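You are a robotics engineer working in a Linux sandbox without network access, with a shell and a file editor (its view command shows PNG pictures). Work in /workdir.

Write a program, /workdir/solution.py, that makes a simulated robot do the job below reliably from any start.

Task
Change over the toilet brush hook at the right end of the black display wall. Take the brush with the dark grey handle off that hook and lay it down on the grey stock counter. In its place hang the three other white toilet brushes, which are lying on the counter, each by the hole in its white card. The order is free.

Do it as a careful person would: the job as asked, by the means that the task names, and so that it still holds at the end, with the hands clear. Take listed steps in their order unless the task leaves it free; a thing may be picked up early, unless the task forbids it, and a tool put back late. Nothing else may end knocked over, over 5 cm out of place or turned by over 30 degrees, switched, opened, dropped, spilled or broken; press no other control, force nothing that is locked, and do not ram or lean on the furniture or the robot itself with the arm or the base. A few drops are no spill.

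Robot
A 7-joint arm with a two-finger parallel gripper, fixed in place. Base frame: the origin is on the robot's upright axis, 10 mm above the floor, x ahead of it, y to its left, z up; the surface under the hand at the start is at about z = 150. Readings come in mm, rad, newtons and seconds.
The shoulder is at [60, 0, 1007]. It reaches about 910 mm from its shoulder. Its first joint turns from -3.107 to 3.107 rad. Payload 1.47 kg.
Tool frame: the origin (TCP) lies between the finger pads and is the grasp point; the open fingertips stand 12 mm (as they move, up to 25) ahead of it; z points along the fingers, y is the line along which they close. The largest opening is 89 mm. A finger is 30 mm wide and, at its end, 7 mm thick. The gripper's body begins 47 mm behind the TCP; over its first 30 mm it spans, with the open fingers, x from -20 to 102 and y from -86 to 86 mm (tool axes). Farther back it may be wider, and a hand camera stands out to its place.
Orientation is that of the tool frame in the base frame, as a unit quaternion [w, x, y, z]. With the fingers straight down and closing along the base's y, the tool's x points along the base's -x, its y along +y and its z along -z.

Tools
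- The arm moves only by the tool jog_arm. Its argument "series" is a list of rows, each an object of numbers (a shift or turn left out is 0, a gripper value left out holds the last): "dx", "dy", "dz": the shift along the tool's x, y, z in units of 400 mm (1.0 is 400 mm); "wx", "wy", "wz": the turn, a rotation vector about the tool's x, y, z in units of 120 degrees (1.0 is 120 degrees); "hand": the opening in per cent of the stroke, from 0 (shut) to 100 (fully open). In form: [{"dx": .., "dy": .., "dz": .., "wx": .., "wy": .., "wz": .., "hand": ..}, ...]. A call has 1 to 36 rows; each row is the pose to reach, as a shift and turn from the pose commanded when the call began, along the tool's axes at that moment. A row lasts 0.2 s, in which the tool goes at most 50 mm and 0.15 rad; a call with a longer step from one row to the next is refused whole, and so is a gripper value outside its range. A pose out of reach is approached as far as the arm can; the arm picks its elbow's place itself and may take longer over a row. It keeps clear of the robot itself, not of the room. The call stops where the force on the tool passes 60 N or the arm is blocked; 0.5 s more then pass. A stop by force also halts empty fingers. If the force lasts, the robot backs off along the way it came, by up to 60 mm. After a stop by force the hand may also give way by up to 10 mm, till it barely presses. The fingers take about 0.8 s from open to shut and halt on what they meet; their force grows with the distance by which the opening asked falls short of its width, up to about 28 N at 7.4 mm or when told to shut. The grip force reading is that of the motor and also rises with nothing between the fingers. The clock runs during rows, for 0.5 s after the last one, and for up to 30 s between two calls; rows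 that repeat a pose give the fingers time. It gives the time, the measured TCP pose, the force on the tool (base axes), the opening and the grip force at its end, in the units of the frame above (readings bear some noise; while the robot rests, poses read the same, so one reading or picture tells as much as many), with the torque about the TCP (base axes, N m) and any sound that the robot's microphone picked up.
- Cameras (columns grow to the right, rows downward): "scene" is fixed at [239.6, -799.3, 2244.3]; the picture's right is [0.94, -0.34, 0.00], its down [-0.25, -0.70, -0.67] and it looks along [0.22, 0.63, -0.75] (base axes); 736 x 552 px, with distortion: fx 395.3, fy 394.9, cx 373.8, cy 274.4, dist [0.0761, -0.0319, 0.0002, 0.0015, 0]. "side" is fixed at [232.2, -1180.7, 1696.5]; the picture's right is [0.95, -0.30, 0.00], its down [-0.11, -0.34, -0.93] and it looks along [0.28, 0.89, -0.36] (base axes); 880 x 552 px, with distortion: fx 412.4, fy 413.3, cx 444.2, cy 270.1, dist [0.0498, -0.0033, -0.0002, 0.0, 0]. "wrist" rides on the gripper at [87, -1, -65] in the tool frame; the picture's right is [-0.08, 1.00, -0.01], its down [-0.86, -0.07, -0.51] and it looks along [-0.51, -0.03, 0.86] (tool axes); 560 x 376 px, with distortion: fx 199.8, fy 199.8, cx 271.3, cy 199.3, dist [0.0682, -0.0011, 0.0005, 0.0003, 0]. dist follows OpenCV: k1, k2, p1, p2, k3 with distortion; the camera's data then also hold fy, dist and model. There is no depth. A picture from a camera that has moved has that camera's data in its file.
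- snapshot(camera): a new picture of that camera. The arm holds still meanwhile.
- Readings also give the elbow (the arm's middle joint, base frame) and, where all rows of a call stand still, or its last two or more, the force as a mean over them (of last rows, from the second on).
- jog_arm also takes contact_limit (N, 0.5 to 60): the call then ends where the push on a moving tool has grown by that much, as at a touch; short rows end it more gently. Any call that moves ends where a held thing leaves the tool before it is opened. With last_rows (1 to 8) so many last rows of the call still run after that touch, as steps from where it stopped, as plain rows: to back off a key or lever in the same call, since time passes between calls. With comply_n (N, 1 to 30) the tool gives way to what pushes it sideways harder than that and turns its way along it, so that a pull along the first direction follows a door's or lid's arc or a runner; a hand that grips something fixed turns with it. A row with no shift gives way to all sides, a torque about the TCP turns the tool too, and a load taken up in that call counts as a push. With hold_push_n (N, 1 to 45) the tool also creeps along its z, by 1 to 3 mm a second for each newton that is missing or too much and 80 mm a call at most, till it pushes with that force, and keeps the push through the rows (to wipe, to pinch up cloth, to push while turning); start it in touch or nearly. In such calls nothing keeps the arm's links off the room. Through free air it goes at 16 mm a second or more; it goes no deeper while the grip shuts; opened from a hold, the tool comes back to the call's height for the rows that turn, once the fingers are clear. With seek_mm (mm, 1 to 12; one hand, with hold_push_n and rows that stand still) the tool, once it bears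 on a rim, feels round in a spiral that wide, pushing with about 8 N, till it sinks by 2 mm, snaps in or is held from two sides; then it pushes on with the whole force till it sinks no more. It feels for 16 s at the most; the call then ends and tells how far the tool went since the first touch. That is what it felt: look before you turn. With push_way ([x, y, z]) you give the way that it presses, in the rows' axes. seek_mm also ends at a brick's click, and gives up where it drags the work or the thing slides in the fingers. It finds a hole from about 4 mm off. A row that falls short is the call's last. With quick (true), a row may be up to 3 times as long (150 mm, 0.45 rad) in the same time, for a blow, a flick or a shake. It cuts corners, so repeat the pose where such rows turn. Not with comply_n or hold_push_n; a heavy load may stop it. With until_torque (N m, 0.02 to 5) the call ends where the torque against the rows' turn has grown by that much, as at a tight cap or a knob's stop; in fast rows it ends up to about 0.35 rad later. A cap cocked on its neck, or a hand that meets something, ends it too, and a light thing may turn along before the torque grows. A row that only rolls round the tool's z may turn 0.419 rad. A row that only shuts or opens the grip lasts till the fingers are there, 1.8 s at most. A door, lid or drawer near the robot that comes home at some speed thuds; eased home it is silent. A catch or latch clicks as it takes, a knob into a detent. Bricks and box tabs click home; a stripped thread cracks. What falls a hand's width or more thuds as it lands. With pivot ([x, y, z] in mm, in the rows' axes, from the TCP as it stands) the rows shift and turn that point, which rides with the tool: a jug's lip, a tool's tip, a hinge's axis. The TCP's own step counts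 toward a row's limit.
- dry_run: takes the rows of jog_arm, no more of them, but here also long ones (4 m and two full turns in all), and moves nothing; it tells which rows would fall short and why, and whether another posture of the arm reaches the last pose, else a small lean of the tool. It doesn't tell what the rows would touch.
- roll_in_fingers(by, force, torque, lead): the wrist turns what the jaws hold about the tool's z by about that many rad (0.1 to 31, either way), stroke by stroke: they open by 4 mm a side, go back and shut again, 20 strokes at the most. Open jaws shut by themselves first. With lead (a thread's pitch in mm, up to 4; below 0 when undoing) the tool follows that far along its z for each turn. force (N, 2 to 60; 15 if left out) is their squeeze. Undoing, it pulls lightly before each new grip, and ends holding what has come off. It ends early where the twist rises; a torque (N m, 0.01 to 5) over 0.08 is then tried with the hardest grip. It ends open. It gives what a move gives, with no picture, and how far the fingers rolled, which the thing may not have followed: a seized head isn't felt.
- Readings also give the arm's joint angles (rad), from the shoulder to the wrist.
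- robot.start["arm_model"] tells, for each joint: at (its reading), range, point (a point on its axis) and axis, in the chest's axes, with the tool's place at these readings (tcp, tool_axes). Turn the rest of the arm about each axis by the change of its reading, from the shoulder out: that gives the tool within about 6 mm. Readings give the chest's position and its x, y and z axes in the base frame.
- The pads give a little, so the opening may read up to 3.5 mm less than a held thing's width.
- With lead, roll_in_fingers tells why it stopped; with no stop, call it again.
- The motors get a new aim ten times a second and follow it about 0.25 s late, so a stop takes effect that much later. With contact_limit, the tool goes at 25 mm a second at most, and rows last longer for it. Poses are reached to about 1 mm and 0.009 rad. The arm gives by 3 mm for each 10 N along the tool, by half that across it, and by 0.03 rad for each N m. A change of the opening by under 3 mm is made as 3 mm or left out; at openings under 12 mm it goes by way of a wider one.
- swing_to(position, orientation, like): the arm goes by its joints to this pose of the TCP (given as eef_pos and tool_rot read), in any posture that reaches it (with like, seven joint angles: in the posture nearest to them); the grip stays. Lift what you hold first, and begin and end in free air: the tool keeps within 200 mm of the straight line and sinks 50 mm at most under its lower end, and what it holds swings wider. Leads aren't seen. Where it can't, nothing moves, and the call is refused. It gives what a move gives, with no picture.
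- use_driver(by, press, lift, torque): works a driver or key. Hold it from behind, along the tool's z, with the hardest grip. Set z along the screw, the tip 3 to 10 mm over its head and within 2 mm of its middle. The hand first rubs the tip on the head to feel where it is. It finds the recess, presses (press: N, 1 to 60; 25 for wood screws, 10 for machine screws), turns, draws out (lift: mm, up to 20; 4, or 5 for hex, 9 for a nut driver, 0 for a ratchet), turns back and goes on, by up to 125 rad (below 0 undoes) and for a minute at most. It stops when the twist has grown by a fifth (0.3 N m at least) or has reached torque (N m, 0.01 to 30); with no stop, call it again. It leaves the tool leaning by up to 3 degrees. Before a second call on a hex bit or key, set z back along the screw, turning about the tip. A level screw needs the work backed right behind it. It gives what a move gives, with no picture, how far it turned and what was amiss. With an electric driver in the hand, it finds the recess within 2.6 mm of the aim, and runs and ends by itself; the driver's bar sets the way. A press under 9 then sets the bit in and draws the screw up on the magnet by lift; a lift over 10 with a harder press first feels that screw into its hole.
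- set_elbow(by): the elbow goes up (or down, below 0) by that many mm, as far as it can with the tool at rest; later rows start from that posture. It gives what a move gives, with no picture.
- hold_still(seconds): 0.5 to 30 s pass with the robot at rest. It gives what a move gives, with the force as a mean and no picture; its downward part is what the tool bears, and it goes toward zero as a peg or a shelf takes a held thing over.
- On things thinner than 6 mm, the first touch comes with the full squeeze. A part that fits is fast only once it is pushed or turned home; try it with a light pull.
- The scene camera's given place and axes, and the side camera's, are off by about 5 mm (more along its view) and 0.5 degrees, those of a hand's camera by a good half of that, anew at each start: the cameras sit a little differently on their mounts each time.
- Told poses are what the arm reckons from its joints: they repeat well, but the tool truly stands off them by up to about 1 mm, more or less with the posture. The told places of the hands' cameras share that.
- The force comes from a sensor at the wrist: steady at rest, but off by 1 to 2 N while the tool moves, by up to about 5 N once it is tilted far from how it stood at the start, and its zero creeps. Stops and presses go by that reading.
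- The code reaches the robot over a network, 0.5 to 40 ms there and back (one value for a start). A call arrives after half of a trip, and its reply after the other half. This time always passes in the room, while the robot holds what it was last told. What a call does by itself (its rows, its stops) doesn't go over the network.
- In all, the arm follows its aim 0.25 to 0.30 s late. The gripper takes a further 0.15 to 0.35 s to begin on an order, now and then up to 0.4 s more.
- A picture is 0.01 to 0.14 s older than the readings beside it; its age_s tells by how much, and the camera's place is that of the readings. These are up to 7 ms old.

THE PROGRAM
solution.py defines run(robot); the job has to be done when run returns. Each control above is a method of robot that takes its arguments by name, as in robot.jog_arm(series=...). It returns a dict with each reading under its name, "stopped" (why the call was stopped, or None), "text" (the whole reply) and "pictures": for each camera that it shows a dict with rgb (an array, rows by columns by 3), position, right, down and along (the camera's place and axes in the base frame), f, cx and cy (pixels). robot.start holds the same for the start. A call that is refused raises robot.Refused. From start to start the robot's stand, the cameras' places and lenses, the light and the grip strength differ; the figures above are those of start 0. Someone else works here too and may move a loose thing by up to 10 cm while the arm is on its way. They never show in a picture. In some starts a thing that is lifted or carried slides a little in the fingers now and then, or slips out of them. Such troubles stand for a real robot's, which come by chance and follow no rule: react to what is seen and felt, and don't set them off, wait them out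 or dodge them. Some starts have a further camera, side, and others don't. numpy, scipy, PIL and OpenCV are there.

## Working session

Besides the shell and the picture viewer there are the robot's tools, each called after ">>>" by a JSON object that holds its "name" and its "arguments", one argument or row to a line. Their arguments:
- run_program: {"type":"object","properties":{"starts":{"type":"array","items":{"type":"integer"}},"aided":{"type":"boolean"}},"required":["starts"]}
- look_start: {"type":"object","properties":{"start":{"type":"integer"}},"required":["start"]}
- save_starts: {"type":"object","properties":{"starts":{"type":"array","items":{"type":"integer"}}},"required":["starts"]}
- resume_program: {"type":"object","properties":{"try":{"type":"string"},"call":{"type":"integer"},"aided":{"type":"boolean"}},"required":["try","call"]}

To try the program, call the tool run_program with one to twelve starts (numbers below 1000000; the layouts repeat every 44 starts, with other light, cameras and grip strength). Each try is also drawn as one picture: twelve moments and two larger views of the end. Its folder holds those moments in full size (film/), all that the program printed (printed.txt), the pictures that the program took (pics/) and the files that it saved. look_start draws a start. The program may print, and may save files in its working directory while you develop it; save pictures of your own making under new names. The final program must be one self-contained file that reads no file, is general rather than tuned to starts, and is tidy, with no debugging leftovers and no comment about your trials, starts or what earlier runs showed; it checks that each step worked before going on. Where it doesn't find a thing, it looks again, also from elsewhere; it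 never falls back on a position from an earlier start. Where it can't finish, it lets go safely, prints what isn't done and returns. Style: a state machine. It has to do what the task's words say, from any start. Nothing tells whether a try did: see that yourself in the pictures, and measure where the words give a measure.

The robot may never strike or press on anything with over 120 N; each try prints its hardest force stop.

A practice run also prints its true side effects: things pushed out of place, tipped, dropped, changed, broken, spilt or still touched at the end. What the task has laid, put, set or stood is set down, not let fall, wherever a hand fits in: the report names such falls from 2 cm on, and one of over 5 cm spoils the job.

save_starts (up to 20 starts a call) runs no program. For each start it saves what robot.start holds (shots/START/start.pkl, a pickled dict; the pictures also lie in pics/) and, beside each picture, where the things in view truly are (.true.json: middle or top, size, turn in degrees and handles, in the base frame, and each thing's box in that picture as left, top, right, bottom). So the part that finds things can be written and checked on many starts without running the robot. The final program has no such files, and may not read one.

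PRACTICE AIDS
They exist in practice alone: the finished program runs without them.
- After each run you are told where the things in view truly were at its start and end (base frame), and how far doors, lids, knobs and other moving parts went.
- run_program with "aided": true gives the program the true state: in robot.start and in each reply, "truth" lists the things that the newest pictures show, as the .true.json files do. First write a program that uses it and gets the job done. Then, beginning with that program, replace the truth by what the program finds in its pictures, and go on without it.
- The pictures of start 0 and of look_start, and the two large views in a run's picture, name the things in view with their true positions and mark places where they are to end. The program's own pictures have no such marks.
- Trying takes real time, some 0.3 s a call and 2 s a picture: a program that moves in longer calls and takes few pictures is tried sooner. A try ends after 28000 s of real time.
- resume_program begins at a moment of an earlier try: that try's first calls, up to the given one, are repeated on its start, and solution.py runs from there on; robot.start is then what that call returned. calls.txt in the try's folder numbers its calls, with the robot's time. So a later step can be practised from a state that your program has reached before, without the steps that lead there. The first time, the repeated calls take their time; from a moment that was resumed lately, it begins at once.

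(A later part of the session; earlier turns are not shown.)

```bash
cd /workdir && ls && wc -l parts/*.py && cat parts/a_geom.py parts/b_kin.py
```

```text
__pycache__
base.py
cam.py
crop.py
dev.py
ed.py
ex1.py
ex10.py
ex11.py
ex12.py
ex13.py
ex14.py
ex2.py
ex3.py
ex4.py
ex5.py
ex6.py
ex7.py
ex8.py
ex9.py
exlib.py
exm.sh
fake.py
fix28.pkl
fk.sh
hd.sh
lg.sh
mk.sh
mont.py
parts
parts_012
parts_013
parts_016
parts_023
parts_023b
parts_033
pics
reach.py
runs
shots
sm.sh
sol_012.py
solution.py
start0
stats.py
t1.py
t10.py
t11.py
t12.py
t13.py
t14.py
t15.py
t16.py
t17.py
t18.py
t19.py
t2.py
t20.py
t21.py
t22.py
t23.py
t24.py
t25.py
t26.py
t3.py
t4.py
t5.py
t6.py
t7.py
t8.py
t9.py
v
   72 parts/a_geom.py
  123 parts/b_kin.py
  150 parts/c_arm.py
  141 parts/d_view.py
   80 parts/e_fit.py
  179 parts/f_find.py
  665 parts/g_job.py
 1410 total
import collections
import enum
import itertools
import math

import cv2
import numpy as np
from scipy import ndimage, optimize
from scipy.spatial.transform import Rotation

# All lengths are in mm, all angles in radians unless wrapped in rad().
rad = math.radians
EX, EY, EZ = np.eye(3)


class Trouble(Exception):
    """A step did not work out."""


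# ---------------------------------------------------------------- geometry

def turn(vector):
    return Rotation.from_rotvec(vector).as_matrix()


def turn_vector(matrix):
    return Rotation.from_matrix(matrix).as_rotvec()


def unit(vectors):
    return vectors / np.linalg.norm(vectors, axis=-1, keepdims=True)


class Pose:
    """A rigid frame: origin p, axes in the columns of R."""

    def __init__(self, p=(0, 0, 0), R=None):
        self.p = np.array(p, float)
        self.R = np.eye(3) if R is None else np.array(R, float)

    def __call__(self, points):
        return np.asarray(points, float) @ self.R.T + self.p

    def __mul__(self, other):
        return Pose(self(other.p), self.R @ other.R)

    def inverse(self):
        return Pose(-self.R.T @ self.p, self.R.T)

    def shifted(self, by):
        return Pose(self.p + by, self.R)

    def nudged(self, six):
        return self * Pose(six[:3], turn(six[3:6]))

    @property
    def yaw(self):
        return math.atan2(self.R[1, 0], self.R[0, 0])


def level(p, yaw):
    return Pose(p, turn(yaw * EZ))


def pose_of(reply):
    w, x, y, z = reply["tool_rot"]
    return Pose(reply["eef_pos"], Rotation.from_quat([x, y, z, w]).as_matrix())


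def facing(heading, tilt):
    """Tool axes with the camera towards a heading and the fingers tilted from straight down towards it."""
    return turn(heading * EZ) @ turn(-tilt * EY) @ np.diag([1.0, -1.0, -1.0])


# ---------------------------------------------------------------- the robot's body

def box_distance(points, low, high):
    gap = np.maximum(np.array(low) - points, points - np.array(high))
    return np.linalg.norm(np.maximum(gap, 0), axis=-1) + np.minimum(gap.max(axis=-1), 0)


def post_distance(points, x, y, radius, low, high):
    out = np.hypot(points[..., 0] - x, points[..., 1] - y) - radius
    over = np.maximum(low - points[..., 2], points[..., 2] - high)
    return np.hypot(np.maximum(out, 0), np.maximum(over, 0)) + np.minimum(np.maximum(out, over), 0)


class Body:
    """The arm's kinematics, and its clearance from the mast, the room and its load."""

    # Spheres (x, y, z, radius) round the gripper and its camera, in the tool frame.
    HAND = np.array([[0, 0, -190, 50], [0, 0, -130, 50], [0, 45, -70, 42], [0, -45, -70, 42],
                     [85, 0, -80, 38], [0, 0, -8, 38]], float)
    # Upright cylinders (x, y, radius, low, high) from the chest: the mast and its head.
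    MAST = ((-100, 170, 45, -400, 520), (-75, 150, 112, 498, 590))
    COLUMN = (60, 0, 70, -400, 0)
    MARGIN = 45         # the clearance that is wished for
    WRIST, WRIST_OFFSET = (0, 0, -247), 76      # the wrist lies that far beside this point of the tool

    def __init__(self, start):
        model = start["arm_model"]
        self.chest = np.array(start["chest position"], float)
        self.zero = np.array(model["at"])
        self.limits = np.array(model["range"])
        self.points = np.array(model["point"]) + self.chest
        self.axes = unit(np.array(model["axis"]))
        self.tool = Pose(np.array(model["tcp"]) + self.chest,
                         turn(turn_vector(np.array(model["tool_axes"]).T)))
        self.shoulder = self.points[0]
        self.walls = []     # boxes to keep off always: (frame, low corner, high corner)
        self.goods = []     # boxes that the hand works in, and keeps off while it roams
        self.bumps = []     # postures in which the arm met something
        self.load = np.zeros((0, 4))    # spheres round what the hand holds, in the tool frame

    def forward(self, joints):
        """Tool places, tool axes, joint points and joint axes for rows of joint angles."""
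        joints = np.atleast_2d(joints)
        R = np.tile(np.eye(3), (len(joints), 1, 1))
        shift = np.zeros((len(joints), 3))
        points, axes = [], []
        for point, axis, angle in zip(self.points, self.axes, (joints - self.zero).T):
            points.append(R @ point + shift)
            axes.append(R @ axis)
            R = R @ turn(angle[:, None] * axis)
            shift = points[-1] - R @ point
        return R @ self.tool.p + shift, R @ self.tool.R, np.stack(points, 1), np.stack(axes, 1)

    def solve(self, pose, seeds):
        """The postures that reach a pose, each keeping its seed's third joint."""
        joints = np.array(np.atleast_2d(seeds), float)
        for _ in range(40):
            place, R, points, axes = self.forward(joints)
            error = np.c_[(pose.p - place) / 300, turn_vector(pose.R @ R.transpose(0, 2, 1))]
            done = np.linalg.norm(error, axis=1) < 1e-3
            if done.all():
                break
            J = np.concatenate([np.cross(axes, place[:, None] - points) / 300, axes], axis=2)
            J[:, 2] = 0
            step = (J @ np.linalg.solve(J.transpose(0, 2, 1) @ J + 1e-3 * np.eye(6), error[..., None]))[..., 0]
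            step /= np.maximum(1, np.abs(step).max(axis=1, keepdims=True) / 0.4)
            joints += step
            joints[:, :6] = np.clip(joints[:, :6], self.limits[:6, 0], self.limits[:6, 1])
            joints[:, 6] = (joints[:, 6] + math.pi) % math.tau - math.pi
        return joints[done]

    def spheres(self, joints):
        """Centres and radii of spheres that cover the moving links, and the tool's poses."""
        place, R, points, axes = self.forward(joints)
        shoulder, upper, elbow, wrist, flange = (points[:, i] for i in (0, 2, 3, 4, 6))
        chain = [(shoulder, 95), ((shoulder + upper) / 2, 70), (upper, 70), (elbow, 88),
                 (wrist - 270 * axes[:, 4], 70), (wrist - 180 * axes[:, 4], 55),
                 (wrist - 90 * axes[:, 4], 65), (wrist, 75), (flange - 97 * axes[:, 6], 55)]
        hand = place[:, None] + self.HAND[:, :3] @ R.transpose(0, 2, 1)
        centres = np.concatenate([np.stack([c for c, _ in chain], 1), hand], axis=1)
        return centres, np.r_[[r for _, r in chain], self.HAND[:, 3]], place, R

    def clearance(self, joints, roaming):
        """The least gap for each posture; the load and the goods count while roaming."""
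        centres, radii, place, R = self.spheres(joints)
        if roaming:
            centres = np.concatenate([centres, place[:, None] + self.load[:, :3] @ R.transpose(0, 2, 1)], axis=1)
            radii = np.r_[radii, self.load[:, 3]]
        apart = np.linalg.norm(centres[:, 11:, None] - centres[:, None, :6], axis=-1) - radii[:6]
        gaps = [apart.min(axis=2) - radii[11:], post_distance(centres[:, 7:] - self.chest, *self.COLUMN) - radii[7:]]
        gaps += [post_distance(centres - self.chest, *post) - radii for post in self.MAST]
        gaps += [100 * np.linalg.norm(np.atleast_2d(joints) - bump, axis=1, keepdims=True) for bump in self.bumps]
        gaps += [box_distance(frame.inverse()(centres), low, high) - radii
                 for frame, low, high in self.walls + (self.goods if roaming else [])]
        return np.min([gap.min(axis=1) for gap in gaps], axis=0)

    def stretch(self, pose, shifts):
        """The least distance from the shoulder to the wrist, for a pose moved by each of many shifts."""
        local = (pose(self.WRIST) + shifts - self.shoulder) @ pose.R
        return np.hypot(np.hypot(local[:, 0], local[:, 1]) - self.WRIST_OFFSET, local[:, 2])

    def strain(self, joints):
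        """How awkward each posture is: near joint ends, stretched, folded up or nearly singular."""
        margin = np.minimum(joints - self.limits[:, 0], self.limits[:, 1] - joints).min(axis=1)
        wrist = self.forward(joints)[2][:, 4] - self.shoulder
        excess = [(0.4 - margin) / 0.15, (np.linalg.norm(wrist, axis=1) - 615) / 14, (joints[:, 3] - 2.4) / 0.15,
                  (170 - np.linalg.norm(wrist[:, :2], axis=1)) / 50, (0.5 - joints[:, 5]) / 0.2]
        return 0.3 * joints[:, 2] ** 2 + (np.maximum(excess, 0) ** 2).sum(axis=0)

    def posture(self, pose, roaming=False):
        """The best elbow-up posture for a pose and its cost; (None, inf) when out of reach."""
        wrist = pose(self.WRIST) - self.shoulder
        bearing = math.atan2(wrist[1], wrist[0])
        seeds = [[bearing - 0.8 * twist, 0.0, twist, 1.7, roll, 1.3, spin] for twist in np.linspace(-1.2, 1.2, 9)
                 for roll, spin in ((0, -1.6), (0, 1.6), (-1.7, 1.5), (1.7, -1.5))]
        found = self.solve(pose, seeds)
        found = found[found[:, 5] > 0.15]
        if not len(found):
            return None, math.inf
        costs = self.strain(found) + (np.maximum(0, self.MARGIN - self.clearance(found, roaming)) / 15) ** 2
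        return found[costs.argmin()], float(costs.min())
```

```bash
cd /workdir && cat parts/c_arm.py
```

```text
# ---------------------------------------------------------------- moving

class Arm:
    """Straight moves, planned swings and the gripper."""

    STROKE = 89.0
    STRIDE = 0.6        # the most that a joint turns in one swing
    STRAIN = 4.5        # the poorest posture that is accepted

    def __init__(self, robot):
        self.robot = robot
        self.body = Body(robot.start)
        self.reading = robot.start
        self.dice = np.random.default_rng(0)

    @property
    def pose(self):
        return pose_of(self.reading)

    @property
    def joints(self):
        return np.array(self.reading["joint angles"])

    @property
    def width(self):
        return self.reading["grip_width"]

    def follow(self, poses, origin=None, **options):
        """One row per pose. Rows count from origin, by default from where the tool is read."""
        back = (origin or self.pose).inverse()
        rows = []
        for pose in poses:
            step = back * pose
            values = np.r_[step.p / 400, turn_vector(step.R) / rad(120)]
            rows.append(dict(zip(("dx", "dy", "dz", "wx", "wy", "wz"), values.tolist())))
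        self.reading = self.robot.jog_arm(series=rows, **options)
        if (c := self.body.clearance(self.joints, False)[0]) < 5 or "blocked" in str(self.reading["stopped"]): print("  TIGHT jog", round(c), self.joints, self.reading["stopped"])  #DBG
        return not self.reading["stopped"]

    def line(self, goal, pace=25.0, **options):
        """Go straight to a pose at up to pace mm a row; tell whether it was reached."""
        start = self.pose
        shift, twist = goal.p - start.p, turn_vector(start.R.T @ goal.R)
        count = int(min(36, max(np.linalg.norm(shift) / pace, np.linalg.norm(twist) / 0.1) + 1))
        free = self.follow([Pose(start.p + share * shift, start.R @ turn(share * twist))
                            for share in np.arange(1, count + 1) / count], **options)
        if free and not self.at(goal): print("  SHORT", (goal.inverse() * self.pose).p, turn_vector((goal.inverse() * self.pose).R), self.joints)  #DBG
        return free and self.at(goal)

    def at(self, goal):
        miss = goal.inverse() * self.pose
        return np.linalg.norm(miss.p) < 4 and np.linalg.norm(turn_vector(miss.R)) < 0.04

    def grip(self, width):
        self.reading = self.robot.jog_arm(series=[{"hand": min(100.0, 100 * width / self.STROKE)}, {}])
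        return self.width

    def feel(self, seconds=0.5):
        """The force on the tool, at rest."""
        self.reading = self.robot.hold_still(seconds=seconds)
        return np.array(self.reading["force"])

    def easiest(self, choices, roaming=False):
        """Of choices (cost, tool poses, answer), the answer that costs least with its postures."""
        best, least = None, math.inf
        for cost, poses, answer in sorted(choices, key=lambda choice: choice[0]):
            if cost >= least:
                break
            strains = [self.body.posture(pose, roaming)[1] for pose in poses]
            if max(strains) < self.STRAIN and cost + sum(strains) < least:
                best, least = answer, cost + sum(strains)
        return best

    def within_reach(self, pose):
        """The pose, drawn towards the shoulder as far as the arm needs."""
        way = unit((self.body.shoulder - pose.p) * (1, 1, 0))
        nearer = (pose.shifted(step * way) for step in range(0, 100, 5))
        return next((near for near in nearer if self.body.posture(near)[1] < self.STRAIN), pose)

    def travel(self, goal):
        """Swing to a pose along a joint path that keeps the arm and its load clear."""
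        stride = self.STRIDE
        for bends in (0, 1, 2, 2, 1, 2, 3, 2, 2, 3):
            end, _ = self.body.posture(goal, roaming=True)
            if end is None:
                raise Trouble("a pose is out of reach")
            route = self._route(self.joints, end, bends)
            if route is None:
                continue
            try:
                if all(self._swing(*leg, stride) for leg in zip(route, route[1:])):
                    return
            except self.robot.Refused:
                print("REFUSED", self.joints, end)  #DBG
                stride *= 0.6
        raise Trouble("there is no free way to a pose")

    def _route(self, begin, end, bends):
        """A short, clear path of straight legs in joint space with so many bends, or None."""
        ends = self.body.clearance(np.array([begin, end]), True)

        def survey(routes, shares):
            """For each route, the clearance that it lacks and its strain at these shares of the way."""
            wanted = np.minimum(Body.MARGIN, np.minimum(ends[0] + 120 * shares, ends[1] + 120 * (1 - shares)))
            blend = np.maximum(0, 1 - np.abs(shares[:, None] * (bends + 1) - np.arange(bends + 2)))
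            paths, shape = (blend @ routes).reshape(-1, 7), (-1, len(shares))
            return (np.maximum(0, wanted - self.body.clearance(paths, True).reshape(shape)),
                    self.body.strain(paths).reshape(shape))

        best = np.linspace(begin, end, bends + 2)
        for spread in np.geomspace(0.9, 0.1, 28) if bends else ():
            routes = np.tile(best, (30, 1, 1))
            routes[1:, 1:-1] += spread * self.dice.normal(size=(29, bends, 7)) * (self.dice.random((29, 1, 7)) < 0.35)
            lack, strain = survey(routes, np.linspace(0, 1, 49))
            length = np.sqrt((bends + 1) * (np.diff(routes, axis=1) ** 2).sum(axis=(1, 2)))
            best = routes[np.argmin(lack.max(axis=1) / 10 + lack.mean(axis=1) / 2 + strain.mean(axis=1) + length)]
        lack = survey(best, np.linspace(0, 1, 241))[0].max()
        if bends: print("VIA", bends, "lack", round(lack), "off", np.abs(best - np.linspace(begin, end, bends + 2)).max().round(2), ends.round(), *([begin, end] if bends > 1 else []))  #DBG
        return best if lack < 12 else None

    def _swing(self, begin, end, stride):
        """Go along a leg in strides so short that the posture carries over; tell whether it did.

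        Strides that both bend the elbow and roll the forearm have to be the shortest.
        """
        way = np.abs(end - begin)
        strides = max(way.max(), np.linalg.norm(way[:4]), 3.3 * math.sqrt(way[3] * way[4])) / stride
        for joints in np.linspace(begin, end, int(strides) + 2)[1:]:
            before = self.joints
            stopped = self._stride(joints)
            if (e := np.abs(self.joints - joints).max()) > .3: print("  OFF", joints, self.joints - joints)  #DBG
            if (c := self.body.clearance(self.joints, False)[0]) < 10: print("  TIGHT", round(c), self.joints)  #DBG
            if stopped:
                if "left the tool" not in stopped:
                    self.body.bumps.append(self.joints)
                    self._stride(before)
                raise Trouble(f"a swing was stopped: {stopped}")
            if np.abs(self.joints - joints).max() > self.STRIDE:
                return False
        return True

    def _stride(self, joints):
        places, axes, _, _ = self.body.forward(joints)
        x, y, z, w = Rotation.from_matrix(axes[0]).as_quat().tolist()
        f = open("strides.txt", "a"); f.write(" ".join(f"{v:.3f}" for v in np.r_[self.joints, joints]).join("\n ")); f.flush()  #DBG
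        self.reading = self.robot.swing_to(position=places[0].tolist(), orientation=[w, x, y, z], like=joints.tolist())
        f.write(" ".join(f"{v:.3f}" for v in self.joints)); f.close()  #DBG
        return self.reading["stopped"]
```

```bash
cd /workdir && cat parts/g_job.py
```

```text
# ---------------------------------------------------------------- looking around

class Eyes:
    """Takes pictures, and carries the hand camera to where they are taken."""

    SHIFTS = [np.zeros(3)] + [size * way for size in (-90, -50, -20, 20, 50, 90) for way in np.eye(3)]
    TURNS = list(itertools.product((0, -10, 10, -20, 20), repeat=2))

    def __init__(self, robot, arm):
        self.robot, self.arm = robot, arm
        self.fix = Pose()
        self.latest = View(robot.start["pictures"]["wrist"], tool=arm.pose, opening=arm.width)
        self.mount = arm.pose.inverse()(self.latest.pose.p)
        self.count, self.tag = 0, ""  #DBG

    def scene(self):
        return View(self.robot.snapshot(camera="scene")["pictures"]["scene"])

    def hand(self):
        picture = self.robot.snapshot(camera="wrist")["pictures"]["wrist"]
        self.latest = View(picture, self.fix, self.arm.pose, self.arm.width)
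        import pickle; self.count += 1; pickle.dump({"pictures": {"wrist": picture}, "pose": (self.arm.reading["eef_pos"], self.arm.reading["tool_rot"]), "q": self.arm.joints, "opening": self.arm.width, "fix": (self.fix.p, self.fix.R)}, open(f"w{self.count:03d}.pkl", "wb")); print(f"  pic {self.count}")  #DBG
        return self.latest

    def would_see(self, points):
        """Whether all these points, given in the tool frame, are in the hand camera's sight."""
        return self.latest.read(self.latest.grey, self.latest.tool([points]))[1].all()

    def tour(self, frame, stops, subject, stray):
        """Pictures of the subject's points from near each stop (camera place, heading, tilt) in a frame."""
        views = []
        for place, heading, tilt in stops:
            place = place + self.arm.dice.uniform(-stray, stray, 3)
            choices = []
            for left, up in self.TURNS:
                R = frame.R @ facing(rad(heading + left), rad(tilt + up))
                for shift in self.SHIFTS:
                    pose = Pose(frame(place + shift) - R @ self.mount, R)
                    if self.would_see(pose.inverse()(frame(subject))):
                        pose.note = (shift, left, up)  #DBG
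                        choices.append((np.linalg.norm(shift) / 25 + math.hypot(left, up) / 20, [pose], pose))
            pose = self.arm.easiest(choices, roaming=True)
            if not pose or pose.note[0].any() or any(pose.note[1:]): print("  stop changed", place, pose and pose.note)  #DBG
            if pose:
                self.arm.travel(pose)
                views.append(self.hand())
        if len(views) < min(2, len(stops)):
            raise Trouble("the camera cannot be brought into place")
        return views


# ---------------------------------------------------------------- the job

class State(enum.Enum):
    SURVEY = enum.auto()
    FIND_OLD = enum.auto()
    UNHOOK = enum.auto()
    LAY_DOWN = enum.auto()
    MEASURE_HOOK = enum.auto()
    PICK = enum.auto()
    HANG = enum.auto()
    CHECK_HOOK = enum.auto()
    CHECK_COUNTER = enum.auto()
    FINISH = enum.auto()


# Tours of the hand camera: its stops (place, heading, tilt), and points that it has to see.
# They are laid out round the middle of the counter's brushes, the hook's bend and the old brush's shaft.
CALIBRATION_TOUR = [((-40, 20, 330), 0, 40), ((-70, 150, 330), 90, -5)], [(0, 0, 0)]
COUNTER_TOUR = [((-110, 20, 380), -90, 25), ((-20, -70, 380), -80, 38), ((70, 100, 370), -70, 35)], [(0, 0, 0)]
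WIDE_TOUR = [((80, -60, 400), -70, 30), ((-20, 190, 380), -80, 35), ((-150, -120, 400), -90, 35)], [(0, 0, 0)]
WALL_TOUR = ([((-140, 260, 580), 55, 114), ((-270, 170, 610), 45, 111), ((-200, 280, 710), 45, 100)],
             [(0, 640, 480), (0, 640, 740)])
HOOK_TOUR = ([((-160, -76, 25), 0, 105), ((-145, -128, -22), 10, 118), ((-175, -92, -95), 0, 128)],
             [(-25, 3, 15), (40, 0, -5)])
SHAFT_TOUR = [((-170, -140, -30), 12, 120), ((-210, -20, -40), 0, 125)], [(0, 0, 15), (0, 0, -60)]

UPRIGHT = np.array([EZ, EY, -EX]).T     # a hanging brush's axes in the hook's frame
# Ways (cost, turn) to hold a brush at the hook's tip. Leaning by half the tip's rise suits the hole
# best; less lean or some twist leaves more room between the wrist and the robot's mast.
ATTITUDES = [((13 - lean) / 3 + twist / 8, np.radians((0, lean, twist))) for lean in (13, 10, 7) for twist in (0, 5, 10)]
SLOTS = (130, 82, 34)                   # where the new brushes go, behind the hook's bend
IN_FRONT = -45                          # a new brush there is just clear of the tip
BESIDE = np.array([-15, -105, 0])       # from there to where it waits
EYE_PLAY = 4                            # this lift puts the wire in the middle of the old brush's eye
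THREADED = 20                           # a brush there is safely on the hook
HOVER = 120                             # a brush this far above the counter is clear of the things on it
JAWS = 40                               # the opening for going round a shaft
PLAN_HALF, PLAN_CELL = 480, 1.5         # the size and the step of the counter's plan
LIKELY = 0.5                            # the least support for a fit where a thing is expected
SURE = 0.72                             # and where it is searched for

# How far a guessed pose may be off: three shifts, three turns.
LYING = (15, 15, 2, 0.1, 0.02, 0.1)
HANGING = (8, 8, 8, 0, 0.03, 0.03)
HUNG = (3, 8, 8, 0.2, 0.05, 0.05)
HELD = (15, 2, 4, 0.2, 0.15, 0.03)


def grasp(x, tilt, bite=9.5):
    """The tool's pose in a brush's frame: the pads on the shaft at x, the fingertips bite past its axis."""
    height = fingertip_reach(JAWS) * math.cos(tilt) + 15 * abs(math.sin(tilt)) + 1 - bite
    return Pose((x - 8 * math.sin(tilt), 0, height), facing(0, tilt))


class Job:
    """The state machine. Each state's method does one step, checks it and returns the next state."""

    PATIENCE = {State.PICK: 10, State.HANG: 6, State.LAY_DOWN: 6}
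    MOST_STEPS = 70
    MOST_SHIFTS = 7

    def __init__(self, robot):
        self.robot = robot
        self.arm = Arm(robot)
        self.eyes = Eyes(robot, self.arm)
        self.state = State.SURVEY
        self.failures = collections.Counter()
        self.counter = None         # frame on the counter's top amid the brushes, x to the wall
        self.plan = None            # a grid of points at its height
        self.top = None             # which of them lie on its top
        self.counter_views = []     # pictures of the counter, kept while the hand stays there
        self.vacated = None         # where the held brush lay
        self.hook = None            # frame at the hook's bend
        self.hook_measured = False
        self.grips = {}             # for each kind of new brush, the (cost, grasp) that reach the hook
        self.trim = 0               # how far from their nominal balance point the new brushes are held
        self.old_pose = None        # where the old brush was last known to be
        self.old_off = False
        self.old_lies = False
        self.shifts = 0             # how often a new brush was moved only to take it anew
        self.kind = None            # the kind of brush in the hand
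        self.held = None            # its pose in the tool frame
        self.hung = {}              # the kind of brush at each taken place along the hook

    def run(self):
        steps = {State.SURVEY: self.survey, State.FIND_OLD: self.find_old, State.UNHOOK: self.unhook,
                 State.LAY_DOWN: self.lay_down, State.MEASURE_HOOK: self.measure_hook,
                 State.PICK: self.pick, State.HANG: self.hang,
                 State.CHECK_HOOK: self.check_hook, State.CHECK_COUNTER: self.check_counter}
        for _ in range(self.MOST_STEPS):
            if self.state is State.FINISH:
                break
            print("==", self.state.name, self.arm.reading["time"])  #DBG
            try:
                self.state = steps[self.state]()
            except (Trouble, self.robot.Refused) as trouble:
                print(f"{self.state.name}: {trouble}")
                self.failures[self.state] += 1
                given_up = self.failures[self.state] >= self.PATIENCE.get(self.state, 4)
                self.state = State.FINISH if given_up else self.next_step()
        self.finish()

    def next_step(self):
        if self.kind and not self.gripping():
            self.hold(None)
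        if self.kind:
            return State.LAY_DOWN
        if self.counter is None:
            return State.SURVEY
        if not self.old_off:
            return State.FIND_OLD
        if not self.hook_measured:
            return State.MEASURE_HOOK
        return State.PICK if len(self.hung) < len(SLOTS) else State.CHECK_COUNTER

    # ------------------------------------------------------------ states

    def survey(self):
        """Find the counter by the brushes on it, and calibrate the hand camera on its top."""
        shoulder = self.arm.body.shoulder
        views = [self.eyes.scene()]
        if self.failures[State.SURVEY]:
            stops = [((200, 0, 330), heading, 45) for heading in (-100, -50, 0)]
            views += self.eyes.tour(Pose(shoulder), stops, [(200, 0, -100)], self.stray)
        worktop = np.r_[shoulder[:2], 905]
        spots = [(pose((-70, 0, -SHAFT_HEIGHT)), score) for view in views
                 for pose, score in spot_lying(view, worktop, 1050)]
        if not spots:
            raise Trouble("no brushes are seen")
        places, scores = map(np.array, zip(*spots))
        groups = (np.linalg.norm(places - places[:, None], axis=2) < 220) * scores ** 4
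        middle = np.average(places, axis=0, weights=groups[groups.sum(axis=1).argmax()])
        bearing = math.atan2(*(middle - shoulder)[1::-1])
        counter = level(middle, bearing + (room_heading(views) - bearing) % rad(90))
        self.furnish(counter)
        self.arm.grip(JAWS)
        views = self.eyes.tour(counter, *COUNTER_TOUR, self.stray)
        views += self.eyes.tour(counter, *CALIBRATION_TOUR, self.stray)
        self.eyes.fix, middle[2] = calibrate(views, middle)
        counter = level(middle, bearing + (room_heading(views) - bearing) % rad(90))
        if not find_lying(views[:3], counter):
            raise Trouble("no brushes are seen on the counter")
        self.plan = counter(floor_plan(np.zeros(3), PLAN_HALF, PLAN_CELL))
        self.top = counter_top(views, self.plan)
        self.counter = counter
        print("counter", show(counter))  #DBG
        return self.next_step()

    def find_old(self):
        """Find the dark-handled brush that hangs farthest to the right, and the hook through its eye."""
        room = Pose(self.arm.body.shoulder, self.counter.R)
        views = self.eyes.tour(self.counter, *WALL_TOUR, self.stray)
        fits = [OLD_BRUSH.fit(views, [Pose(place, room.R @ UPRIGHT)], HANGING)
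                for place, _ in spot_hanging(views, room, (280, -100, 300), (850, 520, 750))]
        print("hanging", [(show(p), round(s, 2)) for p, s in fits])  #DBG
        poses = [pose for pose, share in fits if share > SURE]
        if not poses:
            raise Trouble("the brush with the dark grey handle is not seen")
        pose = min(poses, key=lambda pose: room.inverse()(pose.p)[1:].sum())
        eye = Pose(pose(OLD_BRUSH.hole + EYE_PLAY * EX), room.R)
        self.furnish(self.counter, eye * Pose(-25 * EX))
        views = self.eyes.tour(eye * Pose(-25 * EX), *HOOK_TOUR, self.stray / 2)
        views_of_shaft = self.eyes.tour(Pose(pose.p, room.R), *SHAFT_TOUR, self.stray)
        pose, share = OLD_BRUSH.fit(views_of_shaft, [pose], HANGING)
        eye = Pose(pose(OLD_BRUSH.hole + EYE_PLAY * EX), room.R)
        hook, tip_share = fit_hook(views, eye, range(-10, -140, -10), (8, 2, 3, 0.003, 0.003, 0.003))
        print("old", show(pose), round(share, 2), "eye", show(eye), "hook", show(hook), round(tip_share, 2))  #DBG
        if share < LIKELY or tip_share < 0.3:
            raise Trouble("the hook's tip is not seen")
        self.old_pose, self.hook = pose, hook
        self.furnish(self.counter, hook)
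        return State.UNHOOK

    def unhook(self):
        """Take the old brush at its balance point and draw it off the hook."""
        arm, pose = self.arm, self.old_pose

        def eye_in_hand():
            return self.fit_held(self.view_of_held())[0](OLD_BRUSH.hole)

        out = self.on_hook(OLD_BRUSH, IN_FRONT - 35)
        grasps = [(abs(tilt - 45) / 5, grasp(OLD_BRUSH.balance, rad(tilt), 13)) for tilt in range(45, 10, -5)]
        grip = arm.easiest([(cost, [out * grip], grip) for cost, grip in grasps])
        if not grip:
            raise Trouble("the old brush is out of reach")
        arm.grip(JAWS + 15)
        ready = pose * grip.shifted(80 * EZ)
        arm.travel(ready)
        again, share = OLD_BRUSH.fit([self.eyes.hand()], [pose], (8, 8, 1, 0, 0.003, 0.03))
        if share < LIKELY or np.linalg.norm(again.p - pose.p) > 5:
            raise Trouble("the old brush has moved")
        try:
            self.take(OLD_BRUSH, pose, grip)
            arm.line(arm.pose.shifted(EYE_PLAY * EZ), 1)
            depth, before = self.depth(), eye_in_hand()
            print("  depth", depth, show(arm.pose * self.held))  #DBG
            if not self.draw(IN_FRONT + 5) or np.linalg.norm(eye_in_hand() - before) > 16:
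                if self.gripping():
                    self.draw(depth)
                raise Trouble("the old brush does not come off the hook")
            self.draw(IN_FRONT - 35)
        except Trouble:
            self.let_go(JAWS)
            arm.line(arm.pose.shifted(self.hook.R @ (-50, 0, 0)), 10)
            raise
        self.old_off = True
        arm.line(self.aside(arm.pose))
        return self.next_step()

    def lay_down(self):
        """Lay the held brush on a bare part of the counter."""
        kind = self.kind
        views, self.counter_views = self.counter_views, []
        vacated = self.vacated if views else None
        views = views or self.eyes.tour(self.counter, *COUNTER_TOUR, self.stray)
        self.see_held()
        place = (self.free_place(views, vacated)
                 or self.free_place(views + self.eyes.tour(self.counter, *WIDE_TOUR, self.stray), vacated)
                 or self.vacated)
        if not place:
            raise Trouble("there is no room on the counter")
        print("  place", show(place * Pose(kind.balance * EX)))  #DBG
        self.set_down(place, 25)
        if kind is OLD_BRUSH:
            self.old_pose = level(place.p, place.yaw)
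            if not self.see_old([self.eyes.hand()]):
                return State.CHECK_COUNTER
        return self.next_step()

    def measure_hook(self):
        """Measure the hook's tip closely, with the wrist posed much as it is for hanging."""
        views = self.eyes.tour(self.hook, *HOOK_TOUR, self.stray / 2)
        hook, share = fit_hook(views, Pose(self.hook.p, self.counter.R), (0, -10, 10, -20, 20),
                               (8, 4, 4, 0.003, 0.003, 0.003))
< truncated lines 288-403 >
...len(SLOTS), f"only {len(self.hung)} of the {len(SLOTS)} new brushes hang on the hook"),
            (not self.gripping(), "a brush is still in the hand")) if not done]
        print("Not done: " + "; ".join(undone) if undone else "Done: the hook is changed over.")

    # ------------------------------------------------------------ shared steps

    @property
    def stray(self):
        """Each new attempt at a state looks from somewhere else."""
        return min(40, 15 * self.failures[self.state])

    def furnish(self, counter, hook=None):
        """Tell the arm what to keep off: the counter, the walls, the hook and the goods to its left."""
        far, body = 2000, self.arm.body
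        body.walls = [(counter, (330, -far, -far), (far, far, far)), (counter, (200, 170, -far), (far, far, far))]
        body.goods = [(counter, (-290, -far, -far), (far, 170, 40)), (counter, (-far, -far, -far), (far, far, -70))]
        if hook:
            body.walls += [(hook, (85, 105, -90), (far, far, far)), (hook, (-60, 270, -far), (far, far, far)),
                           (hook, (-far, -12, -far), (-255, far, -475))]
            body.goods += [(hook, (-20, -10, -10), (far, 10, 150)), (hook, (8, -45, -450), (far, 45, 0))]
        else:
            body.goods += [(counter, (-40, 560, 290), (far, far, far)), (counter, (-far, 605, -far), (-240, far, 280))]

    def gripping(self):
        return 12 < self.arm.width < 26

    def hold(self, kind, held=None):
        self.kind, self.held = kind, held
        self.arm.body.load = np.c_[held(kind.discs * (1, 1, 0)), kind.discs[:, 2]] if kind else np.zeros((0, 4))

    def let_go(self, opening):
        self.arm.grip(opening)
        self.hold(None)

    def rise(self):
        """Go straight up from the counter."""
        for height, pace in ((35, 8), (HOVER - 35, 20)):
            self.arm.line(self.arm.within_reach(self.arm.pose.shifted(height * EZ)), pace)

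    def take(self, kind, pose, grip):
        """Go round a brush's shaft and close on it."""
        self.arm.line(self.arm.within_reach(pose * grip.shifted(35 * EZ)))
        self.arm.line(pose * grip, 3, contact_limit=6)
        if not self.arm.at(pose * grip):
            raise Trouble("the fingers do not get round the shaft")
        self.arm.grip(0)
        print("  grip", self.arm.width, self.arm.reading["force"], self.arm.reading["gripper_force"])  #DBG
        if not self.gripping():
            raise Trouble("the fingers did not close on the shaft")
        self.hold(kind, self.arm.pose.inverse() * pose)

    def set_down(self, place, highest):
        """Carry the held brush over a place on the counter, and lay it there."""
        self.arm.travel(self.arm.within_reach((place * self.held.inverse()).shifted(HOVER * EZ)))
        self.see_held()
        self.lower(place * self.held.inverse(), highest)

    def lower(self, tool, highest):
        """Sink till the brush is borne, with the fingertips at most highest above the counter, and let go."""
        arm = self.arm
        tips = tool([(x, y, fingertip_reach(JAWS)) for x in (-15, 15) for y in (-15, 15)])
        bottom = tool.shifted((self.counter.p[2] - tips[:, 2].min()) * EZ)
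        arm.line(arm.within_reach(bottom.shifted((highest + 25) * EZ)))
        for _ in range(3):
            arm.line(bottom.shifted(-10 * EZ), 2, contact_limit=2.5)
            height = arm.pose.p[2] - bottom.p[2]
            print("  laid at", round(height, 1), bool(arm.reading["stopped"]), arm.reading["force"])  #DBG
            if height < 16:
                break
        if self.gripping() and not -3 < height < highest:
            self.rise()
            raise Trouble("the brush does not come to rest on the counter's top")
        self.let_go(JAWS - 6)
        self.rise()

    def see_old(self, views):
        """Tell whether the old brush lies on the counter near where it was laid."""
        shifts = sorted(itertools.product(range(-120, 121, 20), repeat=2), key=np.linalg.norm)
        guesses = [self.old_pose * Pose((x, y, 0)) for x, y in shifts]
        pose, share = OLD_BRUSH.fit(views, guesses, (10, 10, 4, 0, 0.03, 0.1))
        print("  old lies", show(pose), share)  #DBG
        self.old_lies = share > SURE
        return self.old_lies

    def view_of_held(self):
        if not self.gripping():
            raise Trouble("the brush slipped out")
        return self.eyes.hand()

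    def fit_held(self, view, shaft_only=False):
        """How a picture shows the brush to sit in the fingers, and how well. The pads keep its shaft midway."""
        axis = self.held.R[:, 0]
        midway = Pose(self.held.p * (1, 0, 1), turn(np.cross(axis, unit(axis * (1, 0, 1)))) @ self.held.R)
        pinch = Pose(midway(self.kind.balance * EX))
        swings = (0, -10, 10, -20, 20) + ((-30, 30, -40, 40) if shaft_only else ())
        guesses = [view.tool * pinch * Pose(R=turn(rad(swing) * EY)) * pinch.inverse() * midway * Pose(slip * EX)
                   for swing in swings for slip in ((0,) if shaft_only else (0, -15, 15, -30))]
        spread = np.multiply(HELD, (1, 1, 1, self.kind is not OLD_BRUSH, 1, 1))
        pose, share = self.kind.fit([view], guesses, spread, shaft_only)
        new = view.tool.inverse() * pose; d = self.held.inverse() * new; print("  held", self.kind.shares, "hole", new(self.kind.hole).round(1), "d", d(self.kind.balance * EX).round(1) - self.kind.balance * EX, np.degrees(turn_vector(d.R)).round(1), self.arm.width)  #DBG
        return view.tool.inverse() * pose, share

    def see_held(self):
        """Note how the brush sits in the fingers now; tell whether more than its shaft showed that."""
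        view = self.view_of_held()
        whole = len(self.kind.parts_in_sight([view], view.tool * self.held)) > 1
        for shaft_only in (False, True) if whole else (True,):
            held, share = self.fit_held(view, shaft_only)
            if share > LIKELY:
                self.hold(self.kind, held)
                return not shaft_only
        return False

    def on_wire(self, x):
        """The point of the hook's wire at x; beyond the tip the way levels off."""
        return self.hook((x, 0, np.interp(x, (1.5 * TIP[0], 0), (1.5 * TIP[2], 0))))

    def on_hook(self, kind, x, attitude=(0, 0, 0)):
        """The pose of a brush with its hole round the wire at x."""
        return Pose(self.on_wire(x), self.hook.R @ turn(attitude) @ UPRIGHT) * Pose(-kind.hole)

    def depth(self):
        """How far behind the hook's bend the held brush's hole is."""
        return self.hook.inverse()((self.arm.pose * self.held)(self.kind.hole))[0]

    def aside(self, front):
        """The easiest tool pose to the right of one in front of the hook: there is room for a swing."""
        poses = [level(front.p + self.hook.R @ BESIDE, rad(yaw)) * Pose(R=front.R) for yaw in (-20, -10, 0, 10)]
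        return min(poses, key=lambda pose: round(self.arm.body.posture(pose)[1], 0))

    def draw(self, depth):
        """Shift the held brush along the wire to a depth; tell whether it went freely."""
        start, now = self.arm.pose, self.depth()
        return self.arm.follow([start.shifted(self.on_wire(x) - self.on_wire(now))
                                for x in np.linspace(now, depth, 30)], contact_limit=10)

    def thread(self, attitude, offset):
        """One try at the hook's tip. A miss swings the brush in the fingers, which the camera sees."""
        arm, kind = self.arm, self.kind

        def tool(x):
            return self.on_hook(kind, x, attitude).shifted(offset) * self.held.inverse()

        if not (arm.line(tool(IN_FRONT - 3), 5, contact_limit=6) and self.see_held() and arm.line(tool(IN_FRONT), 5)):
            raise Trouble("the card cannot be brought before the hook")
        for begin, end in ((IN_FRONT + 3, -8), (-6, THREADED)):
            print("  hole at", self.hook.inverse()((arm.pose * self.held)(kind.hole)).round(1), arm.reading["force"])  #DBG
            hole = self.held(kind.hole)
            free = arm.follow([tool(x) for x in range(begin, end + 1, 2)], contact_limit=6)
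            if not (self.see_held() and free and np.linalg.norm(self.held(kind.hole) - hole) < 8):
                print("  MISS", arm.reading["stopped"])  #DBG
                self.draw(IN_FRONT - 5)
                return False
        return True

    def seat(self, slot, attitude):
        """Slide the threaded brush to its place, turning it upright, and lower it till the hook bears it."""
        arm, kind = self.arm, self.kind
        arm.follow([self.on_hook(kind, THREADED + share * (slot - THREADED), (1 - share) * attitude) * self.held.inverse()
                    for share in np.linspace(0, 1, 24)], contact_limit=10)
        print("  slid", arm.reading["stopped"], arm.reading["force"], show(arm.pose * self.held * Pose(kind.hole, UPRIGHT.T)))  #DBG
        before = arm.feel()
        for _ in range(10):
            arm.line(arm.pose.shifted(-1.2 * EZ))
            if arm.reading["force"][2] - before[2] > 1.5:
                print("  borne", arm.reading["force"], self.hook.inverse()((arm.pose * self.held)(kind.hole)).round(1))  #DBG
                return
        raise Trouble("the hook does not bear the brush")

    def grips_for_hanging(self, kind):
        """Grasps, each with a cost, that reach the hook and leave the card's lower end in the camera's sight."""
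        corners = [(20, y, kind.face * CARD_OFFSET) for y in (-45, 45)]
        grips = []
        for tilt in range(25, 46, 5):
            grip, cost = grasp(kind.balance + self.trim + 5, rad(tilt)), abs(tilt - 42) / 8
            if self.eyes.would_see(grip.inverse()(corners)):
                fronts = [(extra, self.on_hook(kind, IN_FRONT, attitude) * grip) for extra, attitude in ATTITUDES]
                best = self.arm.easiest([(extra, [front], (extra, front)) for extra, front in fronts])
                if best:
                    grips.append((cost + best[0] + self.arm.body.posture(best[1])[1], grip))
        return grips

    def ways_to_take(self, kind, pose):
        """Choices of grasp for a lying brush; those that only serve to move it come last."""
        for cost, grip in self.grips[kind]:
            yield cost, [pose * grip], (kind, pose, grip, True)
        for tilt, shift in itertools.product(range(-35, 21, 5), (-6, 4)) if self.shifts < self.MOST_SHIFTS else ():
            grip = grasp(kind.balance + self.trim + shift, rad(tilt))
            yield 20 + abs(tilt - 10) / 10 + shift / 10, [pose * grip], (kind, pose, grip, False)

    def free_place(self, views, vacated):
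        """The pose on the counter at which the held brush has room and is within easy reach."""
        kind, plan, cell, half = self.kind, self.plan, PLAN_CELL, PLAN_HALF
        bare = bare_counter(views, plan)[0]
        if vacated:
            for middle, radius in zip(vacated(kind.discs * (1, 1, 0)), kind.discs[:, 2]):
                bare |= np.linalg.norm((plan - middle)[..., :2], axis=2) < radius + 12
        bare &= self.top
        room = np.float32(ndimage.distance_transform_edt(bare) - ndimage.distance_transform_edt(~bare)) * cell
        now = self.held.inverse()
        if kind is OLD_BRUSH:
            ways = [((roll / 12) ** 2, roll, [now]) for roll in (0, -10, 10, -20, 20)]
        else:
            later = sorted(self.grips[kind], key=lambda way: way[0])[:1] + self.grips[kind][:1]
            later += [(15, grasp(kind.balance, rad(10))), (18, grasp(kind.balance, rad(-10)))]
            ways = [(cost, 0, [now, grip]) for cost, grip in later]
        well_inside = ndimage.distance_transform_edt(self.top) * cell > 60
        spots = floor_plan(kind.height * EZ, half, cell)[::7, ::7][well_inside[::7, ::7]]
        choices = []
        for (cost, roll, grips), yaw in itertools.product(ways, range(0, 360, 5)):
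            turned = Pose(R=turn(rad(yaw) * EZ) @ turn(rad(roll) * EX)) * Pose(-kind.balance * EX)
            discs = spots[:, None, :2] + turned(kind.discs * (1, 1, 0))[:, :2]
            gaps = (sample(room, (discs + half) / cell) - kind.discs[:, 2]).min(axis=1)
            stretch = np.max([self.arm.body.stretch(self.counter * turned * grip, spots @ self.counter.R.T)
                              for grip in grips], axis=0)
            costs = cost + (np.maximum(0, 25 - gaps) / 8) ** 2 + (np.maximum(0, stretch - 590) / 30) ** 2
            costs[(gaps < -10) | (stretch > 643)] = math.inf
            if costs.min() < math.inf:
                place = self.counter * turned.shifted(spots[costs.argmin()])
                choices.append((costs.min(), [place * grip for grip in grips], place))
        place = self.arm.easiest(choices)
        im = np.uint8(np.dstack([views[0].read(views[0].grey, plan)[0] * .6 + 90 * bare] * 3)); [cv2.circle(im, tuple(np.int32((self.counter.inverse()(place(d * (1, 1, 0)))[:2] + half) / cell).tolist()), int(d[2] / cell), (0, 0, 255)) for d in kind.discs if place]; cv2.imwrite(f"map{self.eyes.count:03d}.png", im[::-1])  #DBG
        return place


def find_lying(views, counter):
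    """The new brushes that lie on the counter, each as (kind, pose)."""
    found = []
    tried = []  #DBG
    spots = sorted((spot for view in views for spot in spot_lying(view, counter.p, 560)), key=lambda s: -s[1])
    for guess, _ in spots[:16]:
        if any(np.all(np.abs(pose.inverse()(guess.p)) < (120, 20, 40)) for _, pose in found):
            continue
        kind = CARD_DOWN if handle_shows(views, guess) else CARD_UP
        pose, share = kind.fit(views, [guess * Pose(x * EX) for x in (0, -15, 15)], LYING)
        tried.append(kind.shares)  #DBG
        if share > SURE:
            found.append((kind, pose))
            print("  lying", kind is CARD_UP, show(pose), kind.shares, round(_, 2))  #DBG
    print("  tried", [min(t) for t in tried])  #DBG
    return found


def handle_shows(views, pose):
    """Whether a lying brush has its coloured handle on top of its card."""
    card = pose([[(x, y, 5) for x in range(70, 125, 5)] for y in range(-20, 21, 2)])
    ratios = []
    for view in views:
        pale, seen = view.read(view.pale, card)
        if seen.all():
            ratios.append(pale.mean(axis=1).min() / (pale.mean(axis=1).max() + 1))
    print("  handle", np.round(ratios, 2))  #DBG
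    return bool(ratios) and np.median(ratios) < 0.6


TRUE = [Pose()]  #DBG
def show(P): P = TRUE[0].inverse() * P; return f"{P.p.round(1)} {np.degrees(Rotation.from_matrix(P.R @ UPRIGHT.T if P.R[2, 0] > .8 else P.R).as_euler('xyz')).round(1)}"  #DBG
def run(robot):
    import builtins; log = open("log.txt", "w"); globals()["print"] = lambda *a: (builtins.print(*a, file=log, flush=True), len(a) == 1 and ": " in a[0] and builtins.print(a[0][:110]))  #DBG
    np.set_printoptions(precision=2, suppress=True, linewidth=200)  #DBG
    for o in robot.start.get("truth") or []:  #DBG
        if o["name"] == "brush hook": TRUE[0] = level(o["top"], rad(o["yaw"] + 90))  #DBG
    Job(robot).run()
```

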